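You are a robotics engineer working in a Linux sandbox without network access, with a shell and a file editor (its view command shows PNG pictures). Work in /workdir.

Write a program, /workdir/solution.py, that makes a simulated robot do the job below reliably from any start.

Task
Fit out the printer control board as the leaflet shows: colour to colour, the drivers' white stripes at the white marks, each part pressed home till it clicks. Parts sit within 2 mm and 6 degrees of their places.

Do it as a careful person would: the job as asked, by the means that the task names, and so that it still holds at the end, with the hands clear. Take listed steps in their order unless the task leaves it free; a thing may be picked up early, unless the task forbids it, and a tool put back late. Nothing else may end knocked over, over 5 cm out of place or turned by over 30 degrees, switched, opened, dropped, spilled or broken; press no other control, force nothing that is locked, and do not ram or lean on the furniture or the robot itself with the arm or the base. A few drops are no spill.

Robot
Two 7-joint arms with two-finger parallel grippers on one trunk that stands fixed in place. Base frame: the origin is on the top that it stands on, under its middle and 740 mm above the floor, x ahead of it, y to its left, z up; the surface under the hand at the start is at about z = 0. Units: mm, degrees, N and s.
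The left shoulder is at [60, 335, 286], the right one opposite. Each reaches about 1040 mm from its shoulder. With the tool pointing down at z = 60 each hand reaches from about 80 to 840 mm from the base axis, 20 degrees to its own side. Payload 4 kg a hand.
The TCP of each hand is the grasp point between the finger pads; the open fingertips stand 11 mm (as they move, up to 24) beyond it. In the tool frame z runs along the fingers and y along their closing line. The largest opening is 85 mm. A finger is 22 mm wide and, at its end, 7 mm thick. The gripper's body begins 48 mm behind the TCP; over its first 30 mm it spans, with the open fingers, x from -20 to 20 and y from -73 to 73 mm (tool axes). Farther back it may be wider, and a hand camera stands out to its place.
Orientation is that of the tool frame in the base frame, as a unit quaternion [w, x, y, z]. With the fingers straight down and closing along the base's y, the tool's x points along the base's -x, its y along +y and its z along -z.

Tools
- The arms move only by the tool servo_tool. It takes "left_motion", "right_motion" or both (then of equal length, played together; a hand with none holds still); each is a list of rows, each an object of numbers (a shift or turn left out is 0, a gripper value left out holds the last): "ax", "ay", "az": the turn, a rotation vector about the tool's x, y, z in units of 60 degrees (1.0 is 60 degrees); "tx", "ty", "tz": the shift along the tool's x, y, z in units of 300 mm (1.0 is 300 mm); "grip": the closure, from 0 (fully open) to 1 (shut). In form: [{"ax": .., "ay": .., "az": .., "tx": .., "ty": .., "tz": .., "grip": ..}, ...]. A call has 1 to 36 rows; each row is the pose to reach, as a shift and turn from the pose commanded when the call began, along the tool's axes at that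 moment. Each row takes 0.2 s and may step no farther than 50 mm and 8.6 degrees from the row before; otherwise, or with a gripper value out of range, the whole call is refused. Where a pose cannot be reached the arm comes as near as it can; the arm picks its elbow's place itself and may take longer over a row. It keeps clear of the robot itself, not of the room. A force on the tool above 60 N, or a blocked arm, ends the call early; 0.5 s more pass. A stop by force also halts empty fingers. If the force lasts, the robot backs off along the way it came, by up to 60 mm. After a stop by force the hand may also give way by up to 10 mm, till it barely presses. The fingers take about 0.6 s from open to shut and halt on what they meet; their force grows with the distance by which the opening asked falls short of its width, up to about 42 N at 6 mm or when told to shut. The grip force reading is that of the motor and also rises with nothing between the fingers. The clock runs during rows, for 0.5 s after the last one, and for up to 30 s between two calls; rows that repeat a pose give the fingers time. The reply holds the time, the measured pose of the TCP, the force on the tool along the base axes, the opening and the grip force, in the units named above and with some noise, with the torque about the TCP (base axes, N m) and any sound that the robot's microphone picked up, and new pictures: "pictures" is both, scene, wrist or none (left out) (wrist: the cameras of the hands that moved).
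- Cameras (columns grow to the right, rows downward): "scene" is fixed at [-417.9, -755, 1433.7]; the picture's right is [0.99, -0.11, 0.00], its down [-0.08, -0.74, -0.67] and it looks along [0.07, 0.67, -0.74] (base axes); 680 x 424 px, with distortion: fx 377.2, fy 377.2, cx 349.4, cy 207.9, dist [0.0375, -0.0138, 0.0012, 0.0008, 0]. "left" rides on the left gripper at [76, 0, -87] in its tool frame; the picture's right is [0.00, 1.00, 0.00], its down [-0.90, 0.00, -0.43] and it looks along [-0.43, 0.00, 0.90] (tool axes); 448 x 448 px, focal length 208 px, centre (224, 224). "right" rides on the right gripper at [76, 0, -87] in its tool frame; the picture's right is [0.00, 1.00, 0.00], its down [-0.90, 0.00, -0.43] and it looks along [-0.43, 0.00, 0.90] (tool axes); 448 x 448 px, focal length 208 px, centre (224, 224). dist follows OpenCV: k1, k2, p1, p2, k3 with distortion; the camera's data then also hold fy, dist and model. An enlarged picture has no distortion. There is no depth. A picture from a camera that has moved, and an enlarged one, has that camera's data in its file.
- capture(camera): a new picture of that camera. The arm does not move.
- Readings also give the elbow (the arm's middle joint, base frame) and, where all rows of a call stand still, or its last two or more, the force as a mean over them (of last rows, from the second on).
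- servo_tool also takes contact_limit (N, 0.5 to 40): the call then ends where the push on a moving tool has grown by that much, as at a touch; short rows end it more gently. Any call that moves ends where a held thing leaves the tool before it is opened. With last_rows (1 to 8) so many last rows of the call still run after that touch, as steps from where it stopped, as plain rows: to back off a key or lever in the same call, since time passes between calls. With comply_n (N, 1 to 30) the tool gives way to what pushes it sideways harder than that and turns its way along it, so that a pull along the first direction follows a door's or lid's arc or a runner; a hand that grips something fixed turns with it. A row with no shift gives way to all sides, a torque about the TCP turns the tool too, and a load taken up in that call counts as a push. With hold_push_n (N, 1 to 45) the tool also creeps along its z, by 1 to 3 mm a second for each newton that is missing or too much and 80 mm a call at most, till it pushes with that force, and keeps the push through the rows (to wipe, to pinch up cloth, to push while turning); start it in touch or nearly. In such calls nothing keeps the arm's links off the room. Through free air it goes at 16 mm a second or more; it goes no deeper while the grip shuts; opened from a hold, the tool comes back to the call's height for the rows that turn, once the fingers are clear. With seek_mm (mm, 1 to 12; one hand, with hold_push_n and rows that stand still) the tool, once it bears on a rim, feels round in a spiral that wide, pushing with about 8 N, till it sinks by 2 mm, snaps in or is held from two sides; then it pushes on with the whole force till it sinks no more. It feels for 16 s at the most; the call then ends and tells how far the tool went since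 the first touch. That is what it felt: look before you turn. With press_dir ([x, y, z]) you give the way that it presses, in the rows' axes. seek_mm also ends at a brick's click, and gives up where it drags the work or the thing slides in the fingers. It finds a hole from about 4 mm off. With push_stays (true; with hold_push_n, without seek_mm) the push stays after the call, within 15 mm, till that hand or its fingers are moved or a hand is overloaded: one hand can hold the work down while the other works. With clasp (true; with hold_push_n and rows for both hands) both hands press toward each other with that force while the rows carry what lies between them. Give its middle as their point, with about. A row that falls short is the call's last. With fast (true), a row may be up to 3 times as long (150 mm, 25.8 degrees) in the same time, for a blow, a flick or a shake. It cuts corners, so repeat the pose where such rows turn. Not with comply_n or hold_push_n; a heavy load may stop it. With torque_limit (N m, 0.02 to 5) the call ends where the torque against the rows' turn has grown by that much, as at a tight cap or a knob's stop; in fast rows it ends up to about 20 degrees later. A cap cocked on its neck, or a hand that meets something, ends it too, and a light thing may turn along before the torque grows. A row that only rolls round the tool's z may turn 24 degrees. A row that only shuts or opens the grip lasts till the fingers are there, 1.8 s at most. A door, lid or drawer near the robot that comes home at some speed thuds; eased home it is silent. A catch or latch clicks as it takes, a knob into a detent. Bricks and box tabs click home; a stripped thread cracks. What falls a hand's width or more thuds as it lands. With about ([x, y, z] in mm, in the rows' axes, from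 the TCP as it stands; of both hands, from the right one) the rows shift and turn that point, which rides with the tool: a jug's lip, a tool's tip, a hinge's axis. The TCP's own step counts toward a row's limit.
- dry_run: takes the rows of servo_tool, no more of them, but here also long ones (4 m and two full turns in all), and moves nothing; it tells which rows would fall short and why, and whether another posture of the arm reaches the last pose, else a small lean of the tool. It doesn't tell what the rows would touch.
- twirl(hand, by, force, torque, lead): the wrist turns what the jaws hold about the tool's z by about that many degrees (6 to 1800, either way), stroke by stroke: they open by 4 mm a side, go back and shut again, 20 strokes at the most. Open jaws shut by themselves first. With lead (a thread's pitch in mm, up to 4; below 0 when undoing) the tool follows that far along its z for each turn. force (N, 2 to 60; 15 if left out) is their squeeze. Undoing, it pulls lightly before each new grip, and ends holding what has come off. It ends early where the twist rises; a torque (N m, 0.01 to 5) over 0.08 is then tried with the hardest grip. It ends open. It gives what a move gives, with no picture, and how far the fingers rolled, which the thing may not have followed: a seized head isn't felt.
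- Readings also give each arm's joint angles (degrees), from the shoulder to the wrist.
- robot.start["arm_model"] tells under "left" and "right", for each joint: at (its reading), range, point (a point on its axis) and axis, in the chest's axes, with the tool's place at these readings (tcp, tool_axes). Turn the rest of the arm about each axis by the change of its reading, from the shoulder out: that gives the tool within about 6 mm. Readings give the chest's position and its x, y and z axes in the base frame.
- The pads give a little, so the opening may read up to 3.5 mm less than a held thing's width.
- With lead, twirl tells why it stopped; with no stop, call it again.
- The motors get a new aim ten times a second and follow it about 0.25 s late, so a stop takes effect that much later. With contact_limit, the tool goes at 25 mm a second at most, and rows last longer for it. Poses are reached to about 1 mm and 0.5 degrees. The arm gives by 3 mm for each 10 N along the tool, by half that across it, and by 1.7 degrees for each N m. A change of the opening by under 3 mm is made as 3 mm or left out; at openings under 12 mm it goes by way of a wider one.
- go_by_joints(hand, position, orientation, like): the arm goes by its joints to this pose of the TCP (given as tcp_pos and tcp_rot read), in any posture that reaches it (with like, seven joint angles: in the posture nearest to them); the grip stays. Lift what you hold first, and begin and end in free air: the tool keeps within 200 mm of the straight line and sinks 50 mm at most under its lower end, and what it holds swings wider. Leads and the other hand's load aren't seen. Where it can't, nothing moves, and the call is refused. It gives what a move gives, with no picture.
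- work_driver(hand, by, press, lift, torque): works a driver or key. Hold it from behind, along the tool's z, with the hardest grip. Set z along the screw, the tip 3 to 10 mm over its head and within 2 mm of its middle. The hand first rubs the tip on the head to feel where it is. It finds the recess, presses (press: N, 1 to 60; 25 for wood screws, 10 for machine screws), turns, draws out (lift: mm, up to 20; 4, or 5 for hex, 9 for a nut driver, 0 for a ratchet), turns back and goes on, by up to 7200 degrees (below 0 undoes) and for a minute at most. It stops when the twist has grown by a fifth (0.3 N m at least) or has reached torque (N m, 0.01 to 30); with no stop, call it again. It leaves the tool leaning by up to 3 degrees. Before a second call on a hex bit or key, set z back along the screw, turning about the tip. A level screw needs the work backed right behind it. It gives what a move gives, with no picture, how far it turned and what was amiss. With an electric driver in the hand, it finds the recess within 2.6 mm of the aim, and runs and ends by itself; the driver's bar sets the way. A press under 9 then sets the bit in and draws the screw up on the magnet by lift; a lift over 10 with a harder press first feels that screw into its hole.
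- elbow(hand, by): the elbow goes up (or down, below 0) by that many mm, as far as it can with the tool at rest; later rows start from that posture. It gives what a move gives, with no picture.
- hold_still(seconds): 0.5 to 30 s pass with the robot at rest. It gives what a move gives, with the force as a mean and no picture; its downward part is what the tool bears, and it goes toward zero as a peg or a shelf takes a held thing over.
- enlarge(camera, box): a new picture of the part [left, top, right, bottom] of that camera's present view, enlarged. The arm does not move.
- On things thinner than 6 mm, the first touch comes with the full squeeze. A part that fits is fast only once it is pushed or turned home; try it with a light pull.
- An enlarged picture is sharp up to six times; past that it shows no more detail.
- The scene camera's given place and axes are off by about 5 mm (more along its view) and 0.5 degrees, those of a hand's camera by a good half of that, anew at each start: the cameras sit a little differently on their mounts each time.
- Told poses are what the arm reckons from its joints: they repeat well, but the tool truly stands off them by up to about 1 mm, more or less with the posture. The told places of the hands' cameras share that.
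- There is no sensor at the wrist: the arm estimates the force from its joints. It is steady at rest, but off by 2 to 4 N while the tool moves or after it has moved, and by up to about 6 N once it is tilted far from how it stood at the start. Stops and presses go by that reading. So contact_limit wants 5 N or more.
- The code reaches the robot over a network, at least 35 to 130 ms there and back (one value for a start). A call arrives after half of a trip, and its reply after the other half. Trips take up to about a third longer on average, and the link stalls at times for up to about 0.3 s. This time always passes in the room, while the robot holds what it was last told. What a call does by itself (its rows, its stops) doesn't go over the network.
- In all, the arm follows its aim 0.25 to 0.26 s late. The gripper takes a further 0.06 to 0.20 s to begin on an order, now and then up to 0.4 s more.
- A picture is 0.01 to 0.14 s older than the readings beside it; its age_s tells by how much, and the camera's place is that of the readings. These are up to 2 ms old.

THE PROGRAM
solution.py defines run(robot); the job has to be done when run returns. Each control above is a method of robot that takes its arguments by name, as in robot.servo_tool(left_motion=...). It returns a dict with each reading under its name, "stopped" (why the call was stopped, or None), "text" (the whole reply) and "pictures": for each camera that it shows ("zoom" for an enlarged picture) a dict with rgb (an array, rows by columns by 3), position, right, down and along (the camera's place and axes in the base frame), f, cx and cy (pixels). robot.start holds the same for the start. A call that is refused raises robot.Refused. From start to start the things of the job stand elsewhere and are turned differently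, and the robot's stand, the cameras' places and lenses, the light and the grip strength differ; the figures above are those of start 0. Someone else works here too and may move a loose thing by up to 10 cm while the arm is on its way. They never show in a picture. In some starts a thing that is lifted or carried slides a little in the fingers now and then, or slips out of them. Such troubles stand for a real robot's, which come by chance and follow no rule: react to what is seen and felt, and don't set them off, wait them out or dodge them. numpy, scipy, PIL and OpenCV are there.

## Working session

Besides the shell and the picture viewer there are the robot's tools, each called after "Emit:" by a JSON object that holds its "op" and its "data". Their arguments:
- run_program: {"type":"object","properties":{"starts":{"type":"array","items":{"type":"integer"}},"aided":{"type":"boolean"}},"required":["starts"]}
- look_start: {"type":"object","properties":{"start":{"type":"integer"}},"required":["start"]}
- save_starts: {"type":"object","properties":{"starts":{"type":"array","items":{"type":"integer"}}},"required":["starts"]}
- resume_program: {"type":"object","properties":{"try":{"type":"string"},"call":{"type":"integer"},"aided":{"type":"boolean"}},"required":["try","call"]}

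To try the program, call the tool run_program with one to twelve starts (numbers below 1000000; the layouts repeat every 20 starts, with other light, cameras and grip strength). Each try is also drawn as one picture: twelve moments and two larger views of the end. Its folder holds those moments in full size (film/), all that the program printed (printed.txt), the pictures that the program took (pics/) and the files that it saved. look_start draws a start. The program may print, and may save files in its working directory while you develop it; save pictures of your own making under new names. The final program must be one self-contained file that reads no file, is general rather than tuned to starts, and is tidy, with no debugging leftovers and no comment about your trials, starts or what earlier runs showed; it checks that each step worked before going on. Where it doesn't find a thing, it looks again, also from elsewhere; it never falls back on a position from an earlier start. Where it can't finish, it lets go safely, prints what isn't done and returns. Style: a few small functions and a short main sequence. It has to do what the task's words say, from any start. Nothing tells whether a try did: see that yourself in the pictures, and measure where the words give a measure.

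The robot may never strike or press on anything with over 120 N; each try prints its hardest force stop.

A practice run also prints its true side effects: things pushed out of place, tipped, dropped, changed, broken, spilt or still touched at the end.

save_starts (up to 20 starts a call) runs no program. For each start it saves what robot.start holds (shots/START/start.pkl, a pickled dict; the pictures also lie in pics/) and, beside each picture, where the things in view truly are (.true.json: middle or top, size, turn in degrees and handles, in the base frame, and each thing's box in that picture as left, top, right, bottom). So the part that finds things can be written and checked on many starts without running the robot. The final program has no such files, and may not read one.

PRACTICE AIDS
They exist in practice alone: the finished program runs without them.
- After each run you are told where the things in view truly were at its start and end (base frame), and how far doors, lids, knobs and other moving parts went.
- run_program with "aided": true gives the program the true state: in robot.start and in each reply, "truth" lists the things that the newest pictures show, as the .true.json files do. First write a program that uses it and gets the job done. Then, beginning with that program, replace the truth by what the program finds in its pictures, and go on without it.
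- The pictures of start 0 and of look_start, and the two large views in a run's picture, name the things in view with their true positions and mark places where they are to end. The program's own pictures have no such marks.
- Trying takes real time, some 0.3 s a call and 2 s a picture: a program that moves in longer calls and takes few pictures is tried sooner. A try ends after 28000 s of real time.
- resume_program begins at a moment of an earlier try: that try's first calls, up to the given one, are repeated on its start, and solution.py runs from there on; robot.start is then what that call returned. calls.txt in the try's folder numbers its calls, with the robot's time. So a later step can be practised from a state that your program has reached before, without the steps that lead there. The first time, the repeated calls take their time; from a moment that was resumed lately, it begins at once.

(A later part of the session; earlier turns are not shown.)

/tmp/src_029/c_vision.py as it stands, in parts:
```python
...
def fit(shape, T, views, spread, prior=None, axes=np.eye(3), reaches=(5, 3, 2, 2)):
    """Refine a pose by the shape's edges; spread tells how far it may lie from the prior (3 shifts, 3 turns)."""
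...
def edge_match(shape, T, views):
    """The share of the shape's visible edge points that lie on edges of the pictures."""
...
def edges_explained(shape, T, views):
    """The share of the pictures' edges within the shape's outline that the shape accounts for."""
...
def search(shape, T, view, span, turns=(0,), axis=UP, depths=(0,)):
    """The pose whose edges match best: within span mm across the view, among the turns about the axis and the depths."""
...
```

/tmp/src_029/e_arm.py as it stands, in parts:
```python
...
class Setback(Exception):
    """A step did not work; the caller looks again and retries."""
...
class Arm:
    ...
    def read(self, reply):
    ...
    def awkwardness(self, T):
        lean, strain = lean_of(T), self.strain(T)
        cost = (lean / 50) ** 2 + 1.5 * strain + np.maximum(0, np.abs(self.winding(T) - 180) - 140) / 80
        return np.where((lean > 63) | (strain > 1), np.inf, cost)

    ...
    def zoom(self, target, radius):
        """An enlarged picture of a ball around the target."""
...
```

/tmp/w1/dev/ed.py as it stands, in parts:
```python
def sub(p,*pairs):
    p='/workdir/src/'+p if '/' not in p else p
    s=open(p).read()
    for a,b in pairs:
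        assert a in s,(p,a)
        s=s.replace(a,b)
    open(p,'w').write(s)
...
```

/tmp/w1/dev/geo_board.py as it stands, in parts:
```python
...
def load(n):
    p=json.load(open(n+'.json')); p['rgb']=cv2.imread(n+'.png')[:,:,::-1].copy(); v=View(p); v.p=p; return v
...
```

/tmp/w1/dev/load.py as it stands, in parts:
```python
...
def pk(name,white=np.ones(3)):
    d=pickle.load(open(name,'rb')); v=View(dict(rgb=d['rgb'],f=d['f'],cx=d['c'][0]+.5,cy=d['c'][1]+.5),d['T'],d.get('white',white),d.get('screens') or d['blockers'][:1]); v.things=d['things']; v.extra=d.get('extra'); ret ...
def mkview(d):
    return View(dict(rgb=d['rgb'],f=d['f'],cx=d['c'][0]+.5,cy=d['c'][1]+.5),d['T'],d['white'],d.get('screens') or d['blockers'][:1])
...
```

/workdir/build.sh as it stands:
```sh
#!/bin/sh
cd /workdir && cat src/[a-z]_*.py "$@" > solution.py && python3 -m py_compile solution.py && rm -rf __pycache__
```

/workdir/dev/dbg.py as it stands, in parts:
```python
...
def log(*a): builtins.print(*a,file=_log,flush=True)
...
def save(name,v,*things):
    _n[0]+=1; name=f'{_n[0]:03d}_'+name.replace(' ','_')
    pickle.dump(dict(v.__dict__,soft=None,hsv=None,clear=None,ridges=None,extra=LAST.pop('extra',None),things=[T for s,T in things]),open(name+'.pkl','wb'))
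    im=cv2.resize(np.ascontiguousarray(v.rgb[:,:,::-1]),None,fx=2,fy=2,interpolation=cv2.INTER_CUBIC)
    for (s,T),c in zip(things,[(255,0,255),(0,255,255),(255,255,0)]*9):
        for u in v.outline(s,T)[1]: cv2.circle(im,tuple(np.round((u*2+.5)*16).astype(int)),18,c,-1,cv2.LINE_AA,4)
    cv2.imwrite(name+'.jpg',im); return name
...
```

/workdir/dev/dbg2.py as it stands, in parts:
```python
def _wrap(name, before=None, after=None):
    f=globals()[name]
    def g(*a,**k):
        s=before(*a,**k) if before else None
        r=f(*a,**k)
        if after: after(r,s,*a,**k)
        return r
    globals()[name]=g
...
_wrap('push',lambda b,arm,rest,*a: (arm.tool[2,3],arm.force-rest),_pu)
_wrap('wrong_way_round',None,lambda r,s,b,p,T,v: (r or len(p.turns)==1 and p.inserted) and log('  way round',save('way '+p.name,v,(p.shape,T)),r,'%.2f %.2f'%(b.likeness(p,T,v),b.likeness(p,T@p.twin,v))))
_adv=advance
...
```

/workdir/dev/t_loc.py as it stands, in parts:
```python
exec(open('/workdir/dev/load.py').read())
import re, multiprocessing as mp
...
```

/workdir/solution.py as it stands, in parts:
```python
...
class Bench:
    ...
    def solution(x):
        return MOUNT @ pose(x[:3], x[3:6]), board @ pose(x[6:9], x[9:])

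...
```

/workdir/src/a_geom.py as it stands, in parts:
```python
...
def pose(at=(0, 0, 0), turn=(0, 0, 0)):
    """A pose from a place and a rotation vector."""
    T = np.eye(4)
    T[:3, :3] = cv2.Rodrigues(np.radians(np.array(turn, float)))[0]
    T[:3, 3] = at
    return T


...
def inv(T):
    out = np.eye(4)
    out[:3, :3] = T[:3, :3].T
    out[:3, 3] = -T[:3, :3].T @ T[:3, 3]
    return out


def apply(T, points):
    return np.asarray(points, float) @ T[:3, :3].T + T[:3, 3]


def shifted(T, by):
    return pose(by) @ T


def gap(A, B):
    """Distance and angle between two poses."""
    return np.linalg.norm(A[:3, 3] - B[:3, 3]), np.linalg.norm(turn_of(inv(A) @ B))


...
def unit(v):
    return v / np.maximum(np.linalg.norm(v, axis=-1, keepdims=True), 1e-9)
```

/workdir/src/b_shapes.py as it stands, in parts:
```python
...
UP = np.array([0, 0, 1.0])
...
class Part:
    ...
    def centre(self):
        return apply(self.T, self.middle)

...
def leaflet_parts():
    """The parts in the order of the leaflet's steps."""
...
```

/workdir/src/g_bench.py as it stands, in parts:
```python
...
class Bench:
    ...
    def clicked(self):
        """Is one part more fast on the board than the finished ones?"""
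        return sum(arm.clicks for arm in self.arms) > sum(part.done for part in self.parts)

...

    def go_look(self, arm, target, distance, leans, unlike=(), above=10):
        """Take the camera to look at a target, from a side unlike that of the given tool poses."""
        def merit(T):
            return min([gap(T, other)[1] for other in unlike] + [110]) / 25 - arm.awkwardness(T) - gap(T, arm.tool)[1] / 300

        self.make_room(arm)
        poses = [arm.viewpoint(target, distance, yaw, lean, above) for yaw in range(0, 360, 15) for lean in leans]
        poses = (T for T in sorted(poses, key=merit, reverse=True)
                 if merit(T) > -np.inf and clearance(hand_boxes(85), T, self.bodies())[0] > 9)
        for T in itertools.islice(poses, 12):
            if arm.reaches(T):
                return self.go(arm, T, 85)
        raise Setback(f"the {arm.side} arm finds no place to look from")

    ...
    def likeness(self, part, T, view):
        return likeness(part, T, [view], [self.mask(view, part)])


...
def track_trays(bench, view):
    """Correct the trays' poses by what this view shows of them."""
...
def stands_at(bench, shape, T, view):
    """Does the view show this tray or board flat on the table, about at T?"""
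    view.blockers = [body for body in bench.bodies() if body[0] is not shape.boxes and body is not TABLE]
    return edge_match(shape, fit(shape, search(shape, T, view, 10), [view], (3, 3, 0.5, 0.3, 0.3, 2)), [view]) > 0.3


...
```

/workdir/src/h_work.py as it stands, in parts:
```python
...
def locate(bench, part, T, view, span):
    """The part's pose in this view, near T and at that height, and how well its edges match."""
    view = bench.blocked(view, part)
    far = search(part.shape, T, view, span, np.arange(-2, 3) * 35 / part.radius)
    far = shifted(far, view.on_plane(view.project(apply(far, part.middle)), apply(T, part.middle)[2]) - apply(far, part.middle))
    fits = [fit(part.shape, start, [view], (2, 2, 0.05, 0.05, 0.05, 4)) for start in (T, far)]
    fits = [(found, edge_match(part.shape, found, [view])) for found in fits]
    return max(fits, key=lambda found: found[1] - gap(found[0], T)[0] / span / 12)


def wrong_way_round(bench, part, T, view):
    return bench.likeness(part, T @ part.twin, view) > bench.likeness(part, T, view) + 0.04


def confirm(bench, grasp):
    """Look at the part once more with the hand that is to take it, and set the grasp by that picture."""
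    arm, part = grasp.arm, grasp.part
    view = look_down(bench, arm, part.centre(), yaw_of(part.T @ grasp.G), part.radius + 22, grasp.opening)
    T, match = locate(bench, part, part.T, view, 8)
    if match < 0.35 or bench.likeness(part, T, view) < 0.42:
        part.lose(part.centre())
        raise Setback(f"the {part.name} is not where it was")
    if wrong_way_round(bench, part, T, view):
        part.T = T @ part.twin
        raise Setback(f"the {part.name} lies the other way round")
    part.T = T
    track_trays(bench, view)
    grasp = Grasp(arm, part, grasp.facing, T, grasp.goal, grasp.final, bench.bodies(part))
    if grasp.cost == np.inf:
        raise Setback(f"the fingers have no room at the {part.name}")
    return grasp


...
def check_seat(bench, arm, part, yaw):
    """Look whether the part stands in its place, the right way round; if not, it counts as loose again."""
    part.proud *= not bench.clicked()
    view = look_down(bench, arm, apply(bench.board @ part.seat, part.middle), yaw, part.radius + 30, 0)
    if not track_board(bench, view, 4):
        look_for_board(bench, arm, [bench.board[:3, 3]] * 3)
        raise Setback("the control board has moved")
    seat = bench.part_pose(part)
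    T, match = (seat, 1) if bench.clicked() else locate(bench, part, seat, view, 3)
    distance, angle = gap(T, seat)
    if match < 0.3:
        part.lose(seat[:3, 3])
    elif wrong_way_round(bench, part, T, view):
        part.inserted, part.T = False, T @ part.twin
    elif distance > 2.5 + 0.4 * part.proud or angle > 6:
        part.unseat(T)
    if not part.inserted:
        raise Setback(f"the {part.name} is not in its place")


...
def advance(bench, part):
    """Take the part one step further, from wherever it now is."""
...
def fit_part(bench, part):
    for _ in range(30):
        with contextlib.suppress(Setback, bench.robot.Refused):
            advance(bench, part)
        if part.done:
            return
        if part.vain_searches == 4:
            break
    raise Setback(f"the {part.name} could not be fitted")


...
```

```bash
cd /workdir && cat > /tmp/t.py <<'EOF'
exec(open('/workdir/dev/load.py').read())
P={p.name.replace(' ','_'):p for p in leaflet_parts()}
p=P['green_heatsink']
d=pickle.load(open('runs/030_start87/033_loc_green_heatsink.pkl','rb')); v=mkview(d); v.blockers=d['blockers']
F=d['things'][0]; T=F@inv(pose((-1.3,-2,0),(0,0,.3)))
ahead = unit(np.cross(v.T[:3,0],UP)); print(ahead, (T-F)[:3,3])
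for s in np.arange(-5,5.1,.5):
    G=fit(p.shape,shifted(F,s*ahead),[v],(2,2,.05,.05,.05,4))
    print(s,'%.2f'%edge_match(p.shape,shifted(F,s*ahead),[v]),(G-F)[:3,3],'%.2f %.2f'%(edge_match(p.shape,G,[v]),edges_explained(p.shape,G,[v])))
G=fit(p.shape,T,[v],(2,2,.05,.05,.05,4)); print((G-F)[:3,3],edge_match(p.shape,G,[v]))
G=search(p.shape, T, v, 8, np.arange(-2, 3) * 35 / p.radius); print((G-F)[:3,3],edge_match(p.shape,G,[v]))
EOF
python3 /tmp/t.py
```

```text
[-0.51 -0.86  0.  ] [-1.06  2.14  0.  ]
-5.0 0.38 [2.86 4.95 0.  ] 0.44 0.70
-4.5 0.36 [2.07 3.54 0.  ] 0.45 0.66
-4.0 0.44 [2.07 3.54 0.  ] 0.45 0.66
-3.5 0.46 [1.84 3.16 0.  ] 0.48 0.67
-3.0 0.49 [ 1.38  2.43 -0.  ] 0.54 0.64
-2.5 0.51 [1.02 1.79 0.  ] 0.71 0.83
-2.0 0.68 [1.02 1.79 0.  ] 0.71 0.83
-1.5 0.55 [1.02 1.79 0.  ] 0.71 0.83
-1.0 0.54 [1.01 1.77 0.  ] 0.71 0.83
-0.5 0.55 [0.21 0.38 0.  ] 0.55 0.68
0.0 0.57 [0. 0. 0.] 0.57 0.70
0.5 0.50 [-0. -0.  0.] 0.57 0.70
1.0 0.48 [-0.   -0.01  0.  ] 0.57 0.70
1.5 0.51 [-0.8  -1.38  0.  ] 0.53 0.74
2.0 0.43 [-0.8  -1.39  0.  ] 0.53 0.74
2.5 0.41 [-1.08 -1.87  0.  ] 0.46 0.59
3.0 0.40 [-1.54 -2.6   0.  ] 0.40 0.63
3.5 0.38 [-1.64 -2.77  0.  ] 0.41 0.64
4.0 0.34 [-1.86 -3.16  0.  ] 0.41 0.66
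4.5 0.35 [-2.23 -3.79  0.  ] 0.35 0.59
5.0 0.33 [-2.67 -4.55  0.  ] 0.39 0.73
[-1.16  2.07  0.  ] 0.3388112689122775
[ 0.9   1.74 -0.3 ] 0.6132133033409016
```

```bash
cd /workdir && cat > /tmp/e2.py <<'EOF'
exec(open('/workdir/dev/ed.py').read())
sub('g_bench.py',
('''    def go_look(self, arm, target, distance, leans, unlike=(), above=10):
        """Take the camera to look at a target, from a side unlike that of the given tool poses."""
        def merit(T):
            return min([gap(T, other)[1] for other in unlike] + [110]) / 25 - arm.awkwardness(T) - gap(T, arm.tool)[1] / 300
''','''    def go_look(self, arm, target, distance, leans, unlike=(), above=10, along=(0, 0, 0)):
        """Take the camera to look at a target, from a side unlike that of the given tool poses, or along a given axis."""
        def merit(T):
            side = min([gap(T, other)[1] for other in unlike] + [110]) / 25 + 8 * abs(unit(apply(T, arm.mount[:3, 3]) - target) @ along)
            return side - arm.awkwardness(T) - gap(T, arm.tool)[1] / 300
'''),
("(3, 3, 0.5, 0.3, 0.3, 2)), [view]) > 0.3","(3, 3, 0.5, 0.3, 0.3, 2)), [view]) > 0.4"))
sub('h_work.py',
('''    fits = [fit(part.shape, start, [view], (2, 2, 0.05, 0.05, 0.05, 4)) for start in (T, far)]
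''','''    starts = [T] + [shifted(far, step * unit(np.cross(view.T[:3, 0], UP))) for step in (0, -2, 2)]
    fits = [fit(part.shape, start, [view], (2, 2, 0.05, 0.05, 0.05, 4)) for start in starts]
'''),
('''def wrong_way_round(bench, part, T, view):
    return bench.likeness(part, T @ part.twin, view) > bench.likeness(part, T, view) + 0.04
''','''def way_round(bench, part, T, view):
    """1 where the view speaks for the pose T, -1 where it shows the part the other way round, 0 where it does not tell."""
    lead = bench.likeness(part, T, view) - bench.likeness(part, T @ part.twin, view)
    return np.sign(lead) * (abs(lead) > 0.04)


def look_for_holes(bench, arm, part):
    """A terminal block's way round, from a look at one of its long sides: one has wire holes, the other has none."""
    bench.go_look(arm, part.centre(), 190, (-30, -15, 0), along=part.T[:3, 1])
    view = arm.zoom(part.centre(), part.radius + 22)
    return way_round(bench, part, locate(bench, part, part.T, view, 3)[0], view)
'''),
('''    if wrong_way_round(bench, part, T, view):
        part.T = T @ part.twin
        raise Setback(f"the {part.name} lies the other way round")
    part.T = T
    track_trays(bench, view)
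''','''    way, part.T = way_round(bench, part, T, view), T
    track_trays(bench, view)
    if not way and part.kind == "terminal block":
        way = look_for_holes(bench, arm, part)
    if way < 0:
        part.T = T @ part.twin
        raise Setback(f"the {part.name} lies the other way round")
'''),
("    elif wrong_way_round(bench, part, T, view):","    elif way_round(bench, part, T, view) < 0:"),
('''    for _ in range(30):
        with contextlib.suppress(Setback, bench.robot.Refused):
            advance(bench, part)
''','''    for _ in range(30):
        loose = not bench.clicked()
        with contextlib.suppress(Setback, bench.robot.Refused):
            advance(bench, part)
        if loose and bench.clicked():
            part.T, part.inserted = None, True
'''))
sub('dev/dbg2.py',
("""_wrap('wrong_way_round',None,lambda r,s,b,p,T,v: (r or len(p.turns)==1 and p.inserted) and log('  way round',save('way '+p.name,v,(p.shape,T)),r,""",
"""_wrap('way_round',None,lambda r,s,b,p,T,v: (r<0 or len(p.turns)==1 and p.inserted) and log('  way round',save('way '+p.name,v,(p.shape,T)),r,"""))
open('dev/dbg2.py','a').write("_wrap('look_for_holes',None,lambda r,s,b,a,p: log('  HOLES',r))\n")
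open('dev/dbg5.py','w').write('''

# test: believe each block the wrong way round, and make the first look tell nothing
_fp5=fit_part; _wr5=way_round; _lh5=look_for_holes; SIDE=[0]
def fit_part(b,p):
    if p.kind=='terminal block' and p.T is not None: p.T=p.T@p.twin; log('FLIPPED')
    _fp5(b,p)
def way_round(b,p,T,v):
    return 0 if p.kind=='terminal block' and not SIDE[0] and not p.inserted else _wr5(b,p,T,v)
def look_for_holes(b,a,p):
    SIDE[0]=1
    try: return _lh5(b,a,p)
    finally: SIDE[0]=0
_lp5=leaflet_parts
def run(robot,_r=run):
    global fit_part
    f=fit_part
    fit_part=lambda b,p: f(b,p) if p.kind in ('terminal block','radio module') else None
    _r(robot)
''')
EOF
python3 /tmp/e2.py && ./build.sh dev/dbg.py dev/dbg2.py dev/dbg3.py dev/dbg5.py && awk 'length>140' src/*.py | wc -l; grep -n "wrong_way_round" src/* dev/dbg*
```

```text
0
```

Emit:
{"op": "run_program", "data": {"starts": [83,87,88,89,90,94,96,97], "aided": true}}

```text
start 83: the program ran to its end; ended at 539 s after 363 calls; force stops 0; side effects: none; picture: runs/031_start83/film.png
truly, at the start (base frame, mm): printer control board middle [264.0, -210.0, 25.0], turned -92.0 degrees; red stepper driver middle [224.0, 50.0, 13.0], turned -91.0 degrees; green stepper driver middle [223.0, -30.0, 13.0], turned -91.0 degrees; blue stepper driver middle [274.0, 49.0, 13.0], turned -91.0 degrees; yellow stepper driver middle [273.0, -31.0, 13.0], turned -91.0 degrees; red heat sink middle [269.0, 83.0, 14.0], turned -136.0 degrees; green heat sink middle [324.0, 43.0, 14.0], turned 7.0 degrees; blue heat sink middle [371.0, 3.0, 14.0], turned -82.0 degrees; yellow heat sink middle [387.0, -48.0, 14.0], turned -17.0 degrees; red fuse middle [212.0, -449.0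, 11.0], turned -128.0 degrees; blue fuse middle [321.0, -482.0, 11.0], turned -142.0 degrees; green terminal block middle [228.0, -341.0, 10.0], turned -179.0 degrees; orange terminal block middle [281.0, -368.0, 15.0], turned -76.0 degrees; radio module middle [290.0, -485.0, 17.0], turned -90.0 degrees; fan bridge middle [382.0, -501.0, 14.0], turned -85.0 degrees; driver parts board middle [298.0, 9.0, 8.0], turned -91.0 degrees
truly, at the end (base frame, mm): printer control board middle [264.0, -210.0, 25.0], turned -92.0 degrees; red stepper driver middle [226.0, 50.0, 13.0], turned -90.0 degrees; green stepper driver middle [227.0, -30.0, 13.0], turned -90.0 degrees; blue stepper driver middle [276.0, 50.0, 13.0], turned -90.0 degrees; yellow stepper driver middle [277.0, -29.0, 13.0], turned -90.0 degrees; red heat sink middle [270.0, 84.0, 14.0], turned -135.0 degrees; green heat sink middle [326.0, 45.0, 14.0], turned 8.0 degrees; blue heat sink middle [374.0, 6.0, 14.0], turned -81.0 degrees; yellow heat sink middle [391.0, -45.0, 14.0], turned -16.0 degrees; red fuse middle [213.0, -449.0, 11.0], turned -127.0 degrees; blue fuse middle [323.0, -481.0, 11.0], turned -60.0 degrees; green terminal block middle [237.0, -145.0, 26.0], turned -93.0 degrees; orange terminal block middle [235.0, -181.0, 26.0], turned -91.0 degrees; radio module middle [232.0, -273.0, 24.0], turned 88.0 degrees; fan bridge middle [383.0, -501.0, 14.0], turned -85.0 degrees; teal t-shirt middle [225.0, 327.0, 44.0], its own corners (two of the hem, then the upper outer ends) [[234.0, 233.0, 4.0], [206.0, 337.0, 2.0], [354.0, 246.0, 12.0], [166.0, 258.0, 1.0]], the middle of its top edge [258.0, 437.0, 5.0], 12% lying open
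truly, parts that move: brown flat box right back ear turns from 90 (shut) to 0 (open) degrees: 0 at the start, 0 to 0 on the way, 0 at the end; brown flat box right side turns from 90 (shut) to 0 (open) degrees: 0 at the start, 0 to 0 on the way, 0 at the end; brown flat box right lid wing turns from 90 (shut) to 0 (open) degrees: 0 at the start, 0 to 0 on the way, 0 at the end; brown flat box right front ear turns from 90 (shut) to 0 (open) degrees: -0 at the start, -0 to -0 on the way, -0 at the end
setbacks 2 refused 0 snaps 3 gave up 0 END t 539.1 real 1240

start 87: the program ran to its end; ended at 510 s after 378 calls; force stops 0; side effects: none; picture: runs/031_start87/film.png
truly, at the start (base frame, mm): printer control board middle [284.0, -281.0, 25.0], turned -171.0 degrees; red stepper driver middle [228.0, -4.0, 13.0], turned -87.0 degrees; green stepper driver middle [232.0, -84.0, 13.0], turned -87.0 degrees; blue stepper driver middle [277.0, -1.0, 13.0], turned -87.0 degrees; yellow stepper driver middle [282.0, -81.0, 13.0], turned -87.0 degrees; red heat sink middle [379.0, -96.0, 14.0], turned 110.0 degrees; green heat sink middle [263.0, 33.0, 14.0], turned -31.0 degrees; blue heat sink middle [342.0, -36.0, 14.0], turned -27.0 degrees; yellow heat sink middle [323.0, -86.0, 14.0], turned -99.0 degrees; red fuse middle [207.0, -491.0, 11.0], turned 156.0 degrees; blue fuse middle [238.0, -555.0, 19.0], turned -90.0 degrees; green terminal block middle [302.0, -470.0, 15.0], turned -153.0 degrees; orange terminal block middle [202.0, -440.0, 15.0], turned 162.0 degrees; radio module middle [295.0, -555.0, 15.0], turned 124.0 degrees; fan bridge middle [383.0, -571.0, 14.0], turned 89.0 degrees; fuse parts board middle [308.0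, -495.0, 8.0], turned -90.0 degrees
truly, at the end (base frame, mm): printer control board middle [284.0, -281.0, 25.0], turned -171.0 degrees; red stepper driver middle [228.0, -4.0, 13.0], turned -87.0 degrees; green stepper driver middle [232.0, -84.0, 13.0], turned -87.0 degrees; yellow stepper driver middle [282.0, -81.0, 13.0], turned -87.0 degrees; red heat sink middle [379.0, -96.0, 14.0], turned 110.0 degrees; yellow heat sink middle [323.0, -86.0, 14.0], turned -99.0 degrees; red fuse middle [207.0, -490.0, 11.0], turned 158.0 degrees; blue fuse middle [238.0, -554.0, 19.0], turned -90.0 degrees; green terminal block middle [342.0, -241.0, 26.0], turned -170.0 degrees; orange terminal block middle [306.0, -247.0, 26.0], turned -171.0 degrees; radio module middle [216.0, -262.0, 24.0], turned -170.0 degrees; fan bridge middle [383.0, -570.0, 14.0], turned 89.0 degrees; teal t-shirt middle [225.0, 277.0, 44.0], its own corners (two of the hem, then the upper outer ends) [[234.0, 183.0, 4.0], [206.0, 287.0, 2.0], [354.0, 196.0, 12.0], [166.0, 208.0, 1.0]], the middle of its top edge [258.0, 387.0, 5.0], 12% lying open
setbacks 4 refused 0 snaps 3 gave up 0 END t 509.6 real 1223

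start 88: the program ran to its end; ended at 390 s after 290 calls; force stops 0; side effects: none; picture: runs/031_start88/film.png
truly, at the start (base frame, mm): printer control board middle [276.0, 33.0, 25.0], turned -91.0 degrees; red stepper driver middle [233.0, 295.0, 13.0], turned -90.0 degrees; green stepper driver middle [233.0, 215.0, 13.0], turned -90.0 degrees; blue stepper driver middle [283.0, 295.0, 13.0], turned -90.0 degrees; yellow stepper driver middle [283.0, 215.0, 13.0], turned -90.0 degrees; red heat sink middle [233.0, 325.0, 14.0], turned 101.0 degrees; green heat sink middle [342.0, 237.0, 14.0], turned 33.0 degrees; blue heat sink middle [388.0, 304.0, 14.0], turned -177.0 degrees; yellow heat sink middle [404.0, 265.0, 14.0], turned 83.0 degrees; red fuse middle [240.0, -220.0, 11.0], turned -73.0 degrees; blue fuse middle [328.0, -157.0, 11.0], turned 42.0 degrees; green terminal block middle [274.0, -203.0, 15.0], turned -76.0 degrees; orange terminal block middle [277.0, -169.0, 19.0], turned -94.0 degrees; radio module middle [268.0, -273.0, 15.0], turned 34.0 degrees; fan bridge middle [383.0, -248.0, 14.0], turned -105.0 degrees; control board leaflet middle [548.0, 117.0, 133.0], turned -91.0 degrees
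truly, at the end (base frame, mm): printer control board middle [276.0, 33.0, 25.0], turned -91.0 degrees; red stepper driver middle [233.0, 295.0, 13.0], turned -90.0 degrees; green stepper driver middle [233.0, 215.0, 13.0], turned -90.0 degrees; blue stepper driver middle [283.0, 295.0, 13.0], turned -90.0 degrees; yellow stepper driver middle [283.0, 215.0, 13.0], turned -90.0 degrees; red heat sink middle [233.0, 325.0, 14.0], turned 101.0 degrees; green heat sink middle [342.0, 237.0, 14.0], turned 33.0 degrees; blue heat sink middle [388.0, 304.0, 14.0], turned -177.0 degrees; yellow heat sink middle [404.0, 265.0, 14.0], turned 83.0 degrees; red fuse middle [240.0, -220.0, 11.0], turned -79.0 degrees; blue fuse middle [328.0, -157.0, 11.0], turned 37.0 degrees; green terminal block middle [247.0, 97.0, 26.0], turned -91.0 degrees; orange terminal block middle [247.0, 61.0, 26.0], turned -91.0 degrees; radio module middle [245.0, -31.0, 24.0], turned -91.0 degrees; fan bridge middle [383.0, -248.0, 14.0], turned -105.0 degrees; teal t-shirt middle [225.0, 577.0, 44.0], its own corners (two of the hem, then the upper outer ends) [[234.0, 483.0, 4.0], [206.0, 587.0, 2.0], [354.0, 496.0, 12.0], [166.0, 508.0, 1.0]], the middle of its top edge [258.0, 687.0, 5.0], 12% lying open
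setbacks 2 refused 0 snaps 3 gave up 0 END t 390.3 real 1148

start 89: the program ran to its end; ended at 459 s after 325 calls; force stops 0; side effects: none; picture: runs/031_start89/film.png
truly, at the start (base frame, mm): printer control board middle [324.0, 48.0, 25.0], turned -166.0 degrees; green stepper driver middle [221.0, 228.0, 13.0], turned -93.0 degrees; blue stepper driver middle [275.0, 305.0, 13.0], turned -93.0 degrees; yellow stepper driver middle [270.0, 225.0, 13.0], turned -93.0 degrees; red heat sink middle [346.0, 277.0, 14.0], turned 121.0 degrees; green heat sink middle [384.0, 283.0, 14.0], turned -56.0 degrees; blue heat sink middle [368.0, 327.0, 14.0], turned -42.0 degrees; yellow heat sink middle [293.0, 335.0, 14.0], turned -116.0 degrees; red fuse middle [252.0, -191.0, 11.0], turned 99.0 degrees; blue fuse middle [395.0, -133.0, 11.0], turned -76.0 degrees; green terminal block middle [204.0, -160.0, 15.0], turned 31.0 degrees; orange terminal block middle [292.0, -116.0, 15.0], turned -171.0 degrees; radio module middle [290.0, -235.0, 17.0], turned -90.0 degrees; fan bridge middle [372.0, -264.0, 14.0], turned 118.0 degrees; control board leaflet middle [597.0, -17.0, 133.0], turned -82.0 degrees; driver parts board middle [298.0, 264.0, 8.0], turned -93.0 degrees
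truly, at the end (base frame, mm): printer control board middle [324.0, 48.0, 25.0], turned -166.0 degrees; green stepper driver middle [221.0, 228.0, 13.0], turned -93.0 degrees; yellow stepper driver middle [270.0, 225.0, 13.0], turned -93.0 degrees; red heat sink middle [346.0, 277.0, 14.0], turned 121.0 degrees; green heat sink middle [384.0, 283.0, 14.0], turned -56.0 degrees; red fuse middle [253.0, -191.0, 11.0], turned 95.0 degrees; blue fuse middle [395.0, -133.0, 11.0], turned -79.0 degrees; green terminal block middle [379.0, 93.0, 26.0], turned -166.0 degrees; orange terminal block middle [344.0, 84.0, 26.0], turned -166.0 degrees; radio module middle [254.0, 63.0, 24.0], turned 15.0 degrees; fan bridge middle [372.0, -264.0, 14.0], turned 118.0 degrees; teal t-shirt middle [225.0, 577.0, 44.0], its own corners (two of the hem, then the upper outer ends) [[234.0, 483.0, 4.0], [206.0, 587.0, 2.0], [354.0, 496.0, 12.0], [166.0, 508.0, 1.0]], the middle of its top edge [258.0, 687.0, 5.0], 12% lying open
setbacks 2 refused 0 snaps 3 gave up 0 END t 459.1 real 1239

start 90: the program ran to its end; ended at 394 s after 282 calls; force stops 0; side effects: none; picture: runs/031_start90/film.png
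truly, at the start (base frame, mm): printer control board middle [285.0, 36.0, 25.0], turned 13.0 degrees; blue stepper driver middle [283.0, 295.0, 13.0], turned -90.0 degrees; yellow stepper driver middle [283.0, 215.0, 13.0], turned -90.0 degrees; red heat sink middle [404.0, 285.0, 14.0], turned -48.0 degrees; green heat sink middle [376.0, 179.0, 14.0], turned -42.0 degrees; blue heat sink middle [379.0, 328.0, 14.0], turned -5.0 degrees; yellow heat sink middle [319.0, 272.0, 14.0], turned 84.0 degrees; red fuse middle [291.0, -203.0, 11.0], turned -154.0 degrees; blue fuse middle [347.0, -125.0, 11.0], turned -128.0 degrees; green terminal block middle [209.0, -164.0, 15.0], turned 89.0 degrees; orange terminal block middle [207.0, -208.0, 15.0], turned 154.0 degrees; radio module middle [290.0, -235.0, 17.0], turned -90.0 degrees; fan bridge middle [374.0, -239.0, 14.0], turned 76.0 degrees; control board leaflet middle [552.0, 135.0, 133.0], turned -95.0 degrees; driver parts board middle [308.0, 255.0, 8.0], turned -90.0 degrees; fuse parts board middle [308.0, -195.0, 8.0], turned -90.0 degrees
truly, at the end (base frame, mm): printer control board middle [285.0, 36.0, 25.0], turned 13.0 degrees; red stepper driver middle [233.0, 295.0, 13.0], turned -90.0 degrees; green stepper driver middle [233.0, 215.0, 13.0], turned -90.0 degrees; yellow stepper driver middle [283.0, 215.0, 13.0], turned -90.0 degrees; green heat sink middle [376.0, 179.0, 14.0], turned -42.0 degrees; red fuse middle [290.0, -203.0, 11.0], turned -156.0 degrees; blue fuse middle [347.0, -125.0, 11.0], turned -128.0 degrees; green terminal block middle [229.0, -8.0, 26.0], turned 13.0 degrees; orange terminal block middle [265.0, 0.0, 26.0], turned 13.0 degrees; radio module middle [354.0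, 21.0, 24.0], turned -167.0 degrees; fan bridge middle [373.0, -239.0, 14.0], turned 76.0 degrees; teal t-shirt middle [225.0, 577.0, 44.0], its own corners (two of the hem, then the upper outer ends) [[234.0, 483.0, 4.0], [206.0, 587.0, 2.0], [354.0, 496.0, 12.0], [166.0, 508.0, 1.0]], the middle of its top edge [258.0, 687.0, 5.0], 12% lying open
setbacks 2 refused 0 snaps 3 gave up 0 END t 394.2 real 1083

start 94: the program ran to its end; ended at 436 s after 320 calls; force stops 0; side effects: none; picture: runs/031_start94/film.png
truly, at the start (base frame, mm): printer control board middle [290.0, -143.0, 25.0], turned -17.0 degrees; red heat sink middle [406.0, 113.0, 14.0], turned -122.0 degrees; green heat sink middle [324.0, 51.0, 14.0], turned 116.0 degrees; blue heat sink middle [398.0, 65.0, 14.0], turned -86.0 degrees; yellow heat sink middle [402.0, 182.0, 14.0], turned 69.0 degrees; red fuse middle [281.0, -355.0, 11.0], turned 130.0 degrees; blue fuse middle [323.0, -290.0, 11.0], turned 102.0 degrees; green terminal block middle [207.0, -270.0, 15.0], turned 49.0 degrees; orange terminal block middle [289.0, -279.0, 15.0], turned -106.0 degrees; radio module middle [290.0, -385.0, 17.0], turned -90.0 degrees; fan bridge middle [368.0, -345.0, 14.0], turned -90.0 degrees; control board leaflet middle [568.0, -137.0, 133.0], turned -99.0 degrees; fuse parts board middle [308.0, -345.0, 8.0], turned -90.0 degrees; driver parts board middle [308.0, 105.0, 8.0], turned -90.0 degrees
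truly, at the end (base frame, mm): printer control board middle [290.0, -143.0, 25.0], turned -17.0 degrees; red stepper driver middle [233.0, 145.0, 13.0], turned -90.0 degrees; green stepper driver middle [233.0, 65.0, 13.0], turned -90.0 degrees; blue stepper driver middle [283.0, 145.0, 13.0], turned -90.0 degrees; yellow stepper driver middle [283.0, 65.0, 13.0], turned -90.0 degrees; red heat sink middle [406.0, 113.0, 14.0], turned -122.0 degrees; green heat sink middle [324.0, 51.0, 14.0], turned 116.0 degrees; blue heat sink middle [398.0, 65.0, 14.0], turned -86.0 degrees; yellow heat sink middle [402.0, 182.0, 14.0], turned 69.0 degrees; red fuse middle [284.0, -357.0, 11.0], turned 129.0 degrees; blue fuse middle [325.0, -292.0, 11.0], turned 101.0 degrees; green terminal block middle [220.0, -153.0, 26.0], turned -17.0 degrees; orange terminal block middle [255.0, -164.0, 26.0], turned -17.0 degrees; radio module middle [343.0, -190.0, 24.0], turned -16.0 degrees; fan bridge middle [370.0, -347.0, 14.0], turned -90.0 degrees; teal t-shirt middle [225.0, 427.0, 44.0], its own corners (two of the hem, then the upper outer ends) [[234.0, 333.0, 4.0], [206.0, 437.0, 2.0], [354.0, 346.0, 12.0], [166.0, 358.0, 1.0]], the middle of its top edge [258.0, 537.0, 5.0], 12% lying open
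setbacks 3 refused 0 snaps 3 gave up 0 END t 435.9 real 1117

start 96: the program ran to its end; ended at 380 s after 276 calls; force stops 0; side effects: none; picture: runs/031_start96/film.png
truly, at the start (base frame, mm): printer control board middle [284.0, -274.0, 25.0], turned -97.0 degrees; red stepper driver middle [241.0, 24.0, 13.0], turned -102.0 degrees; green stepper driver middle [225.0, -54.0, 13.0], turned -102.0 degrees; blue stepper driver middle [290.0, 14.0, 13.0], turned -102.0 degrees; yellow stepper driver middle [274.0, -64.0, 13.0], turned -102.0 degrees; red heat sink middle [355.0, -63.0, 14.0], turned -43.0 degrees; green heat sink middle [361.0, 28.0, 14.0], turned -150.0 degrees; blue heat sink middle [346.0, -9.0, 14.0], turned 81.0 degrees; yellow heat sink middle [359.0, -120.0, 14.0], turned -121.0 degrees; red fuse middle [261.0, -481.0, 11.0], turned 87.0 degrees; blue fuse middle [324.0, -558.0, 11.0], turned 177.0 degrees; green terminal block middle [233.0, -450.0, 19.0], turned -90.0 degrees; orange terminal block middle [318.0, -431.0, 15.0], turned 64.0 degrees; radio module middle [290.0, -535.0, 17.0], turned -90.0 degrees; fan bridge middle [368.0, -495.0, 14.0], turned -90.0 degrees; control board leaflet middle [555.0, -132.0, 133.0], turned -93.0 degrees
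truly, at the end (base frame, mm): printer control board middle [284.0, -274.0, 25.0], turned -97.0 degrees; yellow stepper driver middle [274.0, -64.0, 13.0], turned -102.0 degrees; red heat sink middle [355.0, -63.0, 14.0], turned -43.0 degrees; green heat sink middle [361.0, 28.0, 14.0], turned -150.0 degrees; yellow heat sink middle [359.0, -120.0, 14.0], turned -121.0 degrees; red fuse middle [261.0, -481.0, 11.0], turned 86.0 degrees; blue fuse middle [324.0, -558.0, 11.0], turned 179.0 degrees; green terminal block middle [262.0, -207.0, 26.0], turned -97.0 degrees; orange terminal block middle [257.0, -243.0, 26.0], turned -97.0 degrees; radio module middle [246.0, -334.0, 24.0], turned 83.0 degrees; fan bridge middle [368.0, -495.0, 14.0], turned -90.0 degrees; teal t-shirt middle [225.0, 277.0, 44.0], its own corners (two of the hem, then the upper outer ends) [[234.0, 183.0, 4.0], [206.0, 287.0, 2.0], [354.0, 196.0, 12.0], [166.0, 208.0, 1.0]], the middle of its top edge [258.0, 387.0, 5.0], 12% lying open
truly, parts that move: brown flat box right side turns from 90 (shut) to 0 (open) degrees: 0 at the start, 0 to 0 on the way, 0 at the end
setbacks 2 refused 0 snaps 3 gave up 0 END t 380.3 real 979

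start 97: the program ran to its end; ended at 456 s after 331 calls; force stops 0; side effects: none; picture: runs/031_start97/film.png
truly, at the start (base frame, mm): printer control board middle [291.0, 34.0, 25.0], turned -87.0 degrees; red stepper driver middle [240.0, 309.0, 13.0], turned -94.0 degrees; blue stepper driver middle [290.0, 305.0, 13.0], turned -94.0 degrees; yellow stepper driver middle [284.0, 226.0, 13.0], turned -94.0 degrees; red heat sink middle [323.0, 305.0, 14.0], turned -98.0 degrees; green heat sink middle [408.0, 331.0, 14.0], turned 65.0 degrees; blue heat sink middle [356.0, 334.0, 14.0], turned -7.0 degrees; yellow heat sink middle [377.0, 268.0, 14.0], turned 36.0 degrees; red fuse middle [232.0, -113.0, 11.0], turned 66.0 degrees; blue fuse middle [238.0, -255.0, 19.0], turned -90.0 degrees; green terminal block middle [199.0, -169.0, 15.0], turned -2.0 degrees; orange terminal block middle [247.0, -230.0, 15.0], turned -109.0 degrees; radio module middle [290.0, -235.0, 17.0], turned -90.0 degrees; fan bridge middle [387.0, -184.0, 14.0], turned -47.0 degrees; driver parts board middle [312.0, 264.0, 8.0], turned -94.0 degrees; control board leaflet middle [585.0, 45.0, 133.0], turned -90.0 degrees
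truly, at the end (base frame, mm): printer control board middle [291.0, 34.0, 25.0], turned -87.0 degrees; green stepper driver middle [234.0, 229.0, 13.0], turned -94.0 degrees; yellow stepper driver middle [284.0, 226.0, 13.0], turned -94.0 degrees; red fuse middle [232.0, -113.0, 11.0], turned 70.0 degrees; blue fuse middle [238.0, -255.0, 19.0], turned -90.0 degrees; green terminal block middle [259.0, 96.0, 26.0], turned -88.0 degrees; orange terminal block middle [260.0, 60.0, 26.0], turned -88.0 degrees; radio module middle [264.0, -32.0, 24.0], turned -88.0 degrees; fan bridge middle [387.0, -184.0, 14.0], turned -47.0 degrees; teal t-shirt middle [225.0, 577.0, 44.0], its own corners (two of the hem, then the upper outer ends) [[234.0, 483.0, 4.0], [206.0, 587.0, 2.0], [354.0, 496.0, 12.0], [166.0, 508.0, 1.0]], the middle of its top edge [258.0, 687.0, 5.0], 12% lying open
setbacks 2 refused 0 snaps 3 gave up 0 END t 456.1 real 1228
```

```bash
cd /workdir; grep "SETBACK\|GAVE\|STOPPED\|HANG\|pop\|DRAGGED\|NO WAY\|STANDS\|HOLES" runs/031_start*/log.txt | cut -c10-170; for f in runs/031_start*/log.txt; do grep -B4 HOLES $f | grep "locate" | tail -n 100 | awk '{printf "%.2f ", $(NF-2)-$NF}'; echo; done
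```

```text
start83/log.txt:  HOLES -0.0
start83/log.txt:  HOLES -1.0
start83/log.txt:SETBACK the green terminal block lies the other way round t 202.8
start83/log.txt:  HOLES 1.0
start83/log.txt:  HOLES 0.0
start83/log.txt:  HOLES -1.0
start83/log.txt:SETBACK the orange terminal block lies the other way round t 347.7
start83/log.txt:  HOLES 1.0
start83/log.txt:  HOLES 1.0
start83/log.txt:  STANDS True 027_stands tray [0.7  0.32 0.18] points 358
start87/log.txt:  HOLES -1.0
start87/log.txt:SETBACK the green terminal block lies the other way round t 164.0
start87/log.txt:  HOLES 1.0
start87/log.txt:  HOLES 1.0
start87/log.txt:    STOPPED stopped in row 17 (left hand): the held thing left the tool; the commanded pose is now the measured one t 255.3
start87/log.txt:SETBACK the left arm was stopped on its way t 255.3
start87/log.txt:SETBACK the green terminal block slipped out t 255.3
start87/log.txt:  HOLES 1.0
start87/log.txt:  HOLES -1.0
start87/log.txt:SETBACK the orange terminal block lies the other way round t 351.6
start87/log.txt:  HOLES 1.0
start87/log.txt:  HOLES 1.0
start88/log.txt:  HOLES -1.0
start88/log.txt:SETBACK the green terminal block lies the other way round t 156.9
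start88/log.txt:  HOLES 1.0
start88/log.txt:  HOLES 1.0
start88/log.txt:  HOLES -1.0
start88/log.txt:SETBACK the orange terminal block lies the other way round t 284.5
start88/log.txt:  HOLES 0.0
start88/log.txt:  STANDS True 017_stands tray [0.68 0.27 0.15] points 447
start89/log.txt:  HOLES -1.0
start89/log.txt:SETBACK the green terminal block lies the other way round t 147.9
start89/log.txt:  HOLES 1.0
start89/log.txt:  HOLES 1.0
start89/log.txt:  HOLES -1.0
start89/log.txt:SETBACK the orange terminal block lies the other way round t 278.0
start89/log.txt:  HOLES 1.0
start89/log.txt:  HOLES 1.0
start89/log.txt:  STANDS True 023_stands tray [0.75 0.28 0.2 ] points 382
start90/log.txt:  HOLES -1.0
start90/log.txt:SETBACK the green terminal block lies the other way round t 159.0
start90/log.txt:  HOLES 1.0
start90/log.txt:  HOLES -1.0
start90/log.txt:SETBACK the orange terminal block lies the other way round t 260.7
start90/log.txt:  HOLES 1.0
start90/log.txt:  STANDS True 021_stands tray [0.72 0.27 0.19] points 356
start94/log.txt:  HOLES -1.0
start94/log.txt:SETBACK the green terminal block lies the other way round t 145.3
start94/log.txt:  HOLES 1.0
start94/log.txt:  HOLES -1.0
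start94/log.txt:SETBACK the orange terminal block lies the other way round t 259.6
start94/log.txt:  HOLES 1.0
start94/log.txt:  STANDS True 019_stands tray [0.71 0.34 0.26] points 280
start94/log.txt:SETBACK the left arm finds no way t 346.6
start94/log.txt:  STANDS True 022_stands tray [0.64 0.27 0.2 ] points 368
start96/log.txt:  HOLES -1.0
start96/log.txt:SETBACK the green terminal block lies the other way round t 135.7
start96/log.txt:  HOLES 1.0
start96/log.txt:  STANDS True 007_stands tray [0.63 0.23 0.19] points 344
start96/log.txt:  HOLES -1.0
start96/log.txt:SETBACK the orange terminal block lies the other way round t 200.7
start96/log.txt:  HOLES 1.0
start96/log.txt:  HOLES 1.0
start96/log.txt:  STANDS True 022_stands tray [0.65 0.31 0.15] points 332
start97/log.txt:  HOLES -1.0
start97/log.txt:SETBACK the green terminal block lies the other way round t 155.1
start97/log.txt:  HOLES 1.0
start97/log.txt:  HOLES 1.0
start97/log.txt:  HOLES -1.0
start97/log.txt:SETBACK the orange terminal block lies the other way round t 284.5
start97/log.txt:  HOLES 1.0
start97/log.txt:  HOLES 1.0
start97/log.txt:  STANDS True 025_stands tray [0.74 0.36 0.26] points 365
-0.02 -0.05 0.13 0.15 0.06 0.04 -0.08 0.07 0.08 0.08 
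-0.07 0.07 0.07 0.08 0.08 0.04 -0.06 0.06 0.06 0.08 
-0.07 0.09 0.09 0.08 -0.07 0.02 
-0.06 0.06 0.07 0.07 -0.08 0.08 0.09 0.07 
-0.08 0.08 -0.06 0.06 
-0.06 0.06 -0.08 0.06 
-0.08 0.07 -0.06 0.07 0.08 
-0.09 0.07 0.09 0.08 -0.09 0.08 0.08 
```

```bash
cd /workdir && sed -n '/== purple/,$p' runs/031_start94/log.txt | cut -c1-200 | head -40; cat > /tmp/e3.py <<'EOF'
exec(open('/workdir/dev/ed.py').read())
sub('h_work.py',
("def way_round(bench, part, T, view):","def way_round(bench, part, T, view, doubt=0.04):"),
("(abs(lead) > 0.04)","(abs(lead) > doubt)"),
("locate(bench, part, part.T, view, 3)[0], view)\n","locate(bench, part, part.T, view, 3)[0], view, 0.01)\n"))
sub('dev/dbg2.py',("lambda r,s,b,p,T,v: (r<0","lambda r,s,b,p,T,v,*a: (r<0"))
EOF
python3 /tmp/e3.py
```

```text
== purple radio module t 329.1 real 1006
 plan left  final cost 0.46 axis 1 open+10 touch 0 start [ 290. -379.   37.   90.    0.   20.] goal [ 337. -189.   43.  163.    0.   20.] 0s
  locate 018_loc_purple_radio_module [-2.1 -2.5  0.   0.   0.   0.9] match 0.54 like 0.68 twin 0.68
        TRUE [0.9 0.  0.1] yaw -89 tilt 4/0
  tray [4.5 0.9 0. ]
  lower -0.3 [-0.5 -0.2] 
  STANDS True 019_stands tray [0.71 0.34 0.26] points 280
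  picked w 23.9 of 24.0
  swing left [-62. 480. 260. 234.] False [  59.   61.  -28.   53. -157.  -51. -172.]
SETBACK the left arm finds no way t 346.6
  lower 0.6 [ 0.7 -0.5] 
  swing left [  2. 250. 450. 180.] True [  58.   61.  -28.   54. -156.  -50. -172.]
  swing right [-22. 330. 260. 108.] True [-39.  -8.   2.  87.   0. 101.  -2.]
      try purple radio module [ 288. -387.    6.] 0.77
identify 20 [(array([ 292., -387.,   12.]), [2, 2])] 2s missing []
    found purple radio module [ 292.  -387.3   16.9] up [-0. -0.  1.] yaw 90
 plan right final cost 0.88 axis 1 open+10 touch 0 start [ 292. -393.   36.  -90.    0.   25.] goal [ 348. -192.   43.  -17.    0.   25.] 0s
  locate 021_loc_purple_radio_module [ 0.2  0.4  0.   0.   0.  -1.3] match 0.66 like 0.73 twin 0.73
        TRUE [1.4 0.1 0.1] yaw -90 tilt 4/0
  lower 0.2 [0.1 0.3] 
  STANDS True 022_stands tray [0.64 0.27 0.2 ] points 368
  picked w 23.9 of 24.0
  held [-0.2  0.2 -0.2] [ 0.  -0.8  0. ] match 0.47 w 23.9
        TRUE [ 0.   0.2 -0.2] yaw -16 tilt 4/0
  board 023_aim True [ 0.2  0.   0.  -0.1] match 0.85
  lower 0.4 [-0.4  0.2] 
  held [-0.1  0.1 -0.1] [-0.1  0.1  0.2] match 0.58 w 23.9
        TRUE [0.1 0.3 0.6] yaw -16 tilt 4/0
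  board 024_aim True [ 0.2 -0.1  0.   0. ] match 0.76
  push 11 from 6.2 [-1.  0.  0.] to 5.9 [-0. -0. 13.]  w 23.9
    HEARD snap t 421.4
  push 28 from 5.9 [-0. -0. 13.] to 0.8 [ 0. -1. 16.] clicked w 23.9
  board  True [-0.3  0.   0.3  0. ] match 0.80
  swing right [-43. 250. 450. 180.] True [-13.  34. -55. 127.  45.  40.  90.]
elbow left [   4.  -34.  463.   -2.   -8.  -52.   40. -158.  -72. -172.] [389. 335. 703.  92.  66.  52. 120.  32. 100. 142.]
elbow right [  11. -620.  418.  -81.  -43.  -73.   87.  -25.   23. -155.] [ 418. -152.  706.  118.   72.   79.  145.   45.  109.  145.]
END t 435.9 real 1117
spent {'servo_tool': (135, 226), 'go_by_joints': (13, 52), 'dry_run': (96, 47), 'enlarge': (59, 22), 'capture': (16, 8)} cpu 218 rss 260
```

```bash
cd /workdir && ./build.sh && md5sum solution.py && rm -rf /tmp/src_032 && cp -r src /tmp/src_032 && wc -l solution.py && awk 'length>140' solution.py | wc -l; python3 - <<'EOF'
import ast,re,collections
s=open('/workdir/solution.py').read(); t=ast.parse(s)
names=[n.name for n in ast.walk(t) if isinstance(n,(ast.FunctionDef,ast.ClassDef))]+[x.id for n in t.body if isinstance(n,ast.Assign) for tg in n.targets for x in ast.walk(tg) if isinstance(x,ast.Name)]
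print('unused',[n for n in names if len(re.findall(r'\b'+n+r'\b',s))<2])
print('dups',[k for k,v in collections.Counter(n.name for n in t.body if isinstance(n,ast.FunctionDef)).items() if v>1])
print(re.findall(r'.*(?:open\(|print\(|truth|pickle|json).*',s))
EOF
diff runs/029_start1010/solution.py solution.py
```

```text
5c32c81d990430c8a2bb4945f736b8de  solution.py
1865 solution.py
0
unused []
dups []
['        print(f"Stopped: {setback}. Not fitted:", ", ".join(part.name for part in bench.parts if not part.done))']
1033,1034c1033,1034
<         effort = arm.awkwardness(start @ tools) + 0.2 * arm.parked + np.where(np.isin(AXES, part.axes), 0.4 * (AXES != part.axes[0]), np.inf)
<         effort += part.failures_like(arm, start @ tools) + 5 * (purpose == "holder")
---
>         effort = arm.awkwardness(start @ tools) + np.where(np.isin(AXES, part.axes), 0.4 * (AXES != part.axes[0]), np.inf)
>         effort += part.failures_like(arm, start @ tools) + 0.2 * arm.parked + 5 * (purpose == "holder")
1207,1208c1207,1208
<     def go_look(self, arm, target, distance, leans, unlike=(), above=10):
<         """Take the camera to look at a target, from a side unlike that of the given tool poses."""
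---
>     def go_look(self, arm, target, distance, leans, unlike=(), above=10, along=(0, 0, 0)):
>         """Take the camera to look at a target, from a side unlike that of the given tool poses, or along a given axis."""
1210c1210,1211
<             return min([gap(T, other)[1] for other in unlike] + [110]) / 25 - arm.awkwardness(T) - gap(T, arm.tool)[1] / 300
---
>             side = min([gap(T, other)[1] for other in unlike] + [110]) / 25 + 8 * abs(unit(apply(T, arm.mount[:3, 3]) - target) @ along)
>             return side - arm.awkwardness(T) - gap(T, arm.tool)[1] / 300
1294a1296,1301
> def stands_at(bench, shape, T, view):
>     """Does the view show this tray or board flat on the table, about at T?"""
>     view.blockers = [body for body in bench.bodies() if body[0] is not shape.boxes and body is not TABLE]
>     return edge_match(shape, fit(shape, search(shape, T, view, 10), [view], (3, 3, 0.5, 0.3, 0.3, 2)), [view]) > 0.4
> 
> 
1479c1486,1487
<     fits = [fit(part.shape, start, [view], (2, 2, 0.05, 0.05, 0.05, 4)) for start in (T, far)]
---
>     starts = [T] + [shifted(far, step * unit(np.cross(view.T[:3, 0], UP))) for step in (0, -2, 2)]
>     fits = [fit(part.shape, start, [view], (2, 2, 0.05, 0.05, 0.05, 4)) for start in starts]
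1484,1485c1492,1502
< def wrong_way_round(bench, part, T, view):
<     return bench.likeness(part, T @ part.twin, view) > bench.likeness(part, T, view) + 0.04
---
> def way_round(bench, part, T, view, doubt=0.04):
>     """1 where the view speaks for the pose T, -1 where it shows the part the other way round, 0 where it does not tell."""
>     lead = bench.likeness(part, T, view) - bench.likeness(part, T @ part.twin, view)
>     return np.sign(lead) * (abs(lead) > doubt)
> 
> 
> def look_for_holes(bench, arm, part):
>     """A terminal block's way round, from a look at one of its long sides: one has wire holes, the other has none."""
>     bench.go_look(arm, part.centre(), 190, (-30, -15, 0), along=part.T[:3, 1])
>     view = arm.zoom(part.centre(), part.radius + 22)
>     return way_round(bench, part, locate(bench, part, part.T, view, 3)[0], view, 0.01)
1496c1513,1517
<     if wrong_way_round(bench, part, T, view):
---
>     way, part.T = way_round(bench, part, T, view), T
>     track_trays(bench, view)
>     if not way and part.kind == "terminal block":
>         way = look_for_holes(bench, arm, part)
>     if way < 0:
1499,1500d1519
<     part.T = T
<     track_trays(bench, view)
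1539c1558
<             return arm.check_hold()
---
>             return check_lift(bench, arm)
1544a1564,1572
> def check_lift(bench, arm):
>     """The part is to be in the fingers, and the tray or board in which it stuck is to have stayed on the table."""
>     arm.check_hold()
>     part = arm.grasp.part
>     for shape, T in bench.trays + [(BOARD, bench.board)]:
>         if clearance(part.shape.boxes, arm.grasp.start, [(shape.boxes, T)])[0] < -2 and not stands_at(bench, shape, T, arm.wide()):
>             raise Setback(f"the {part.name} is jammed in its holder")
> 
> 
1706c1734
<     elif wrong_way_round(bench, part, T, view):
---
>     elif way_round(bench, part, T, view) < 0:
1802a1831
>         loose = not bench.clicked()
1804a1834,1835
>         if loose and bench.clicked():
>             part.T, part.inserted = None, True
```

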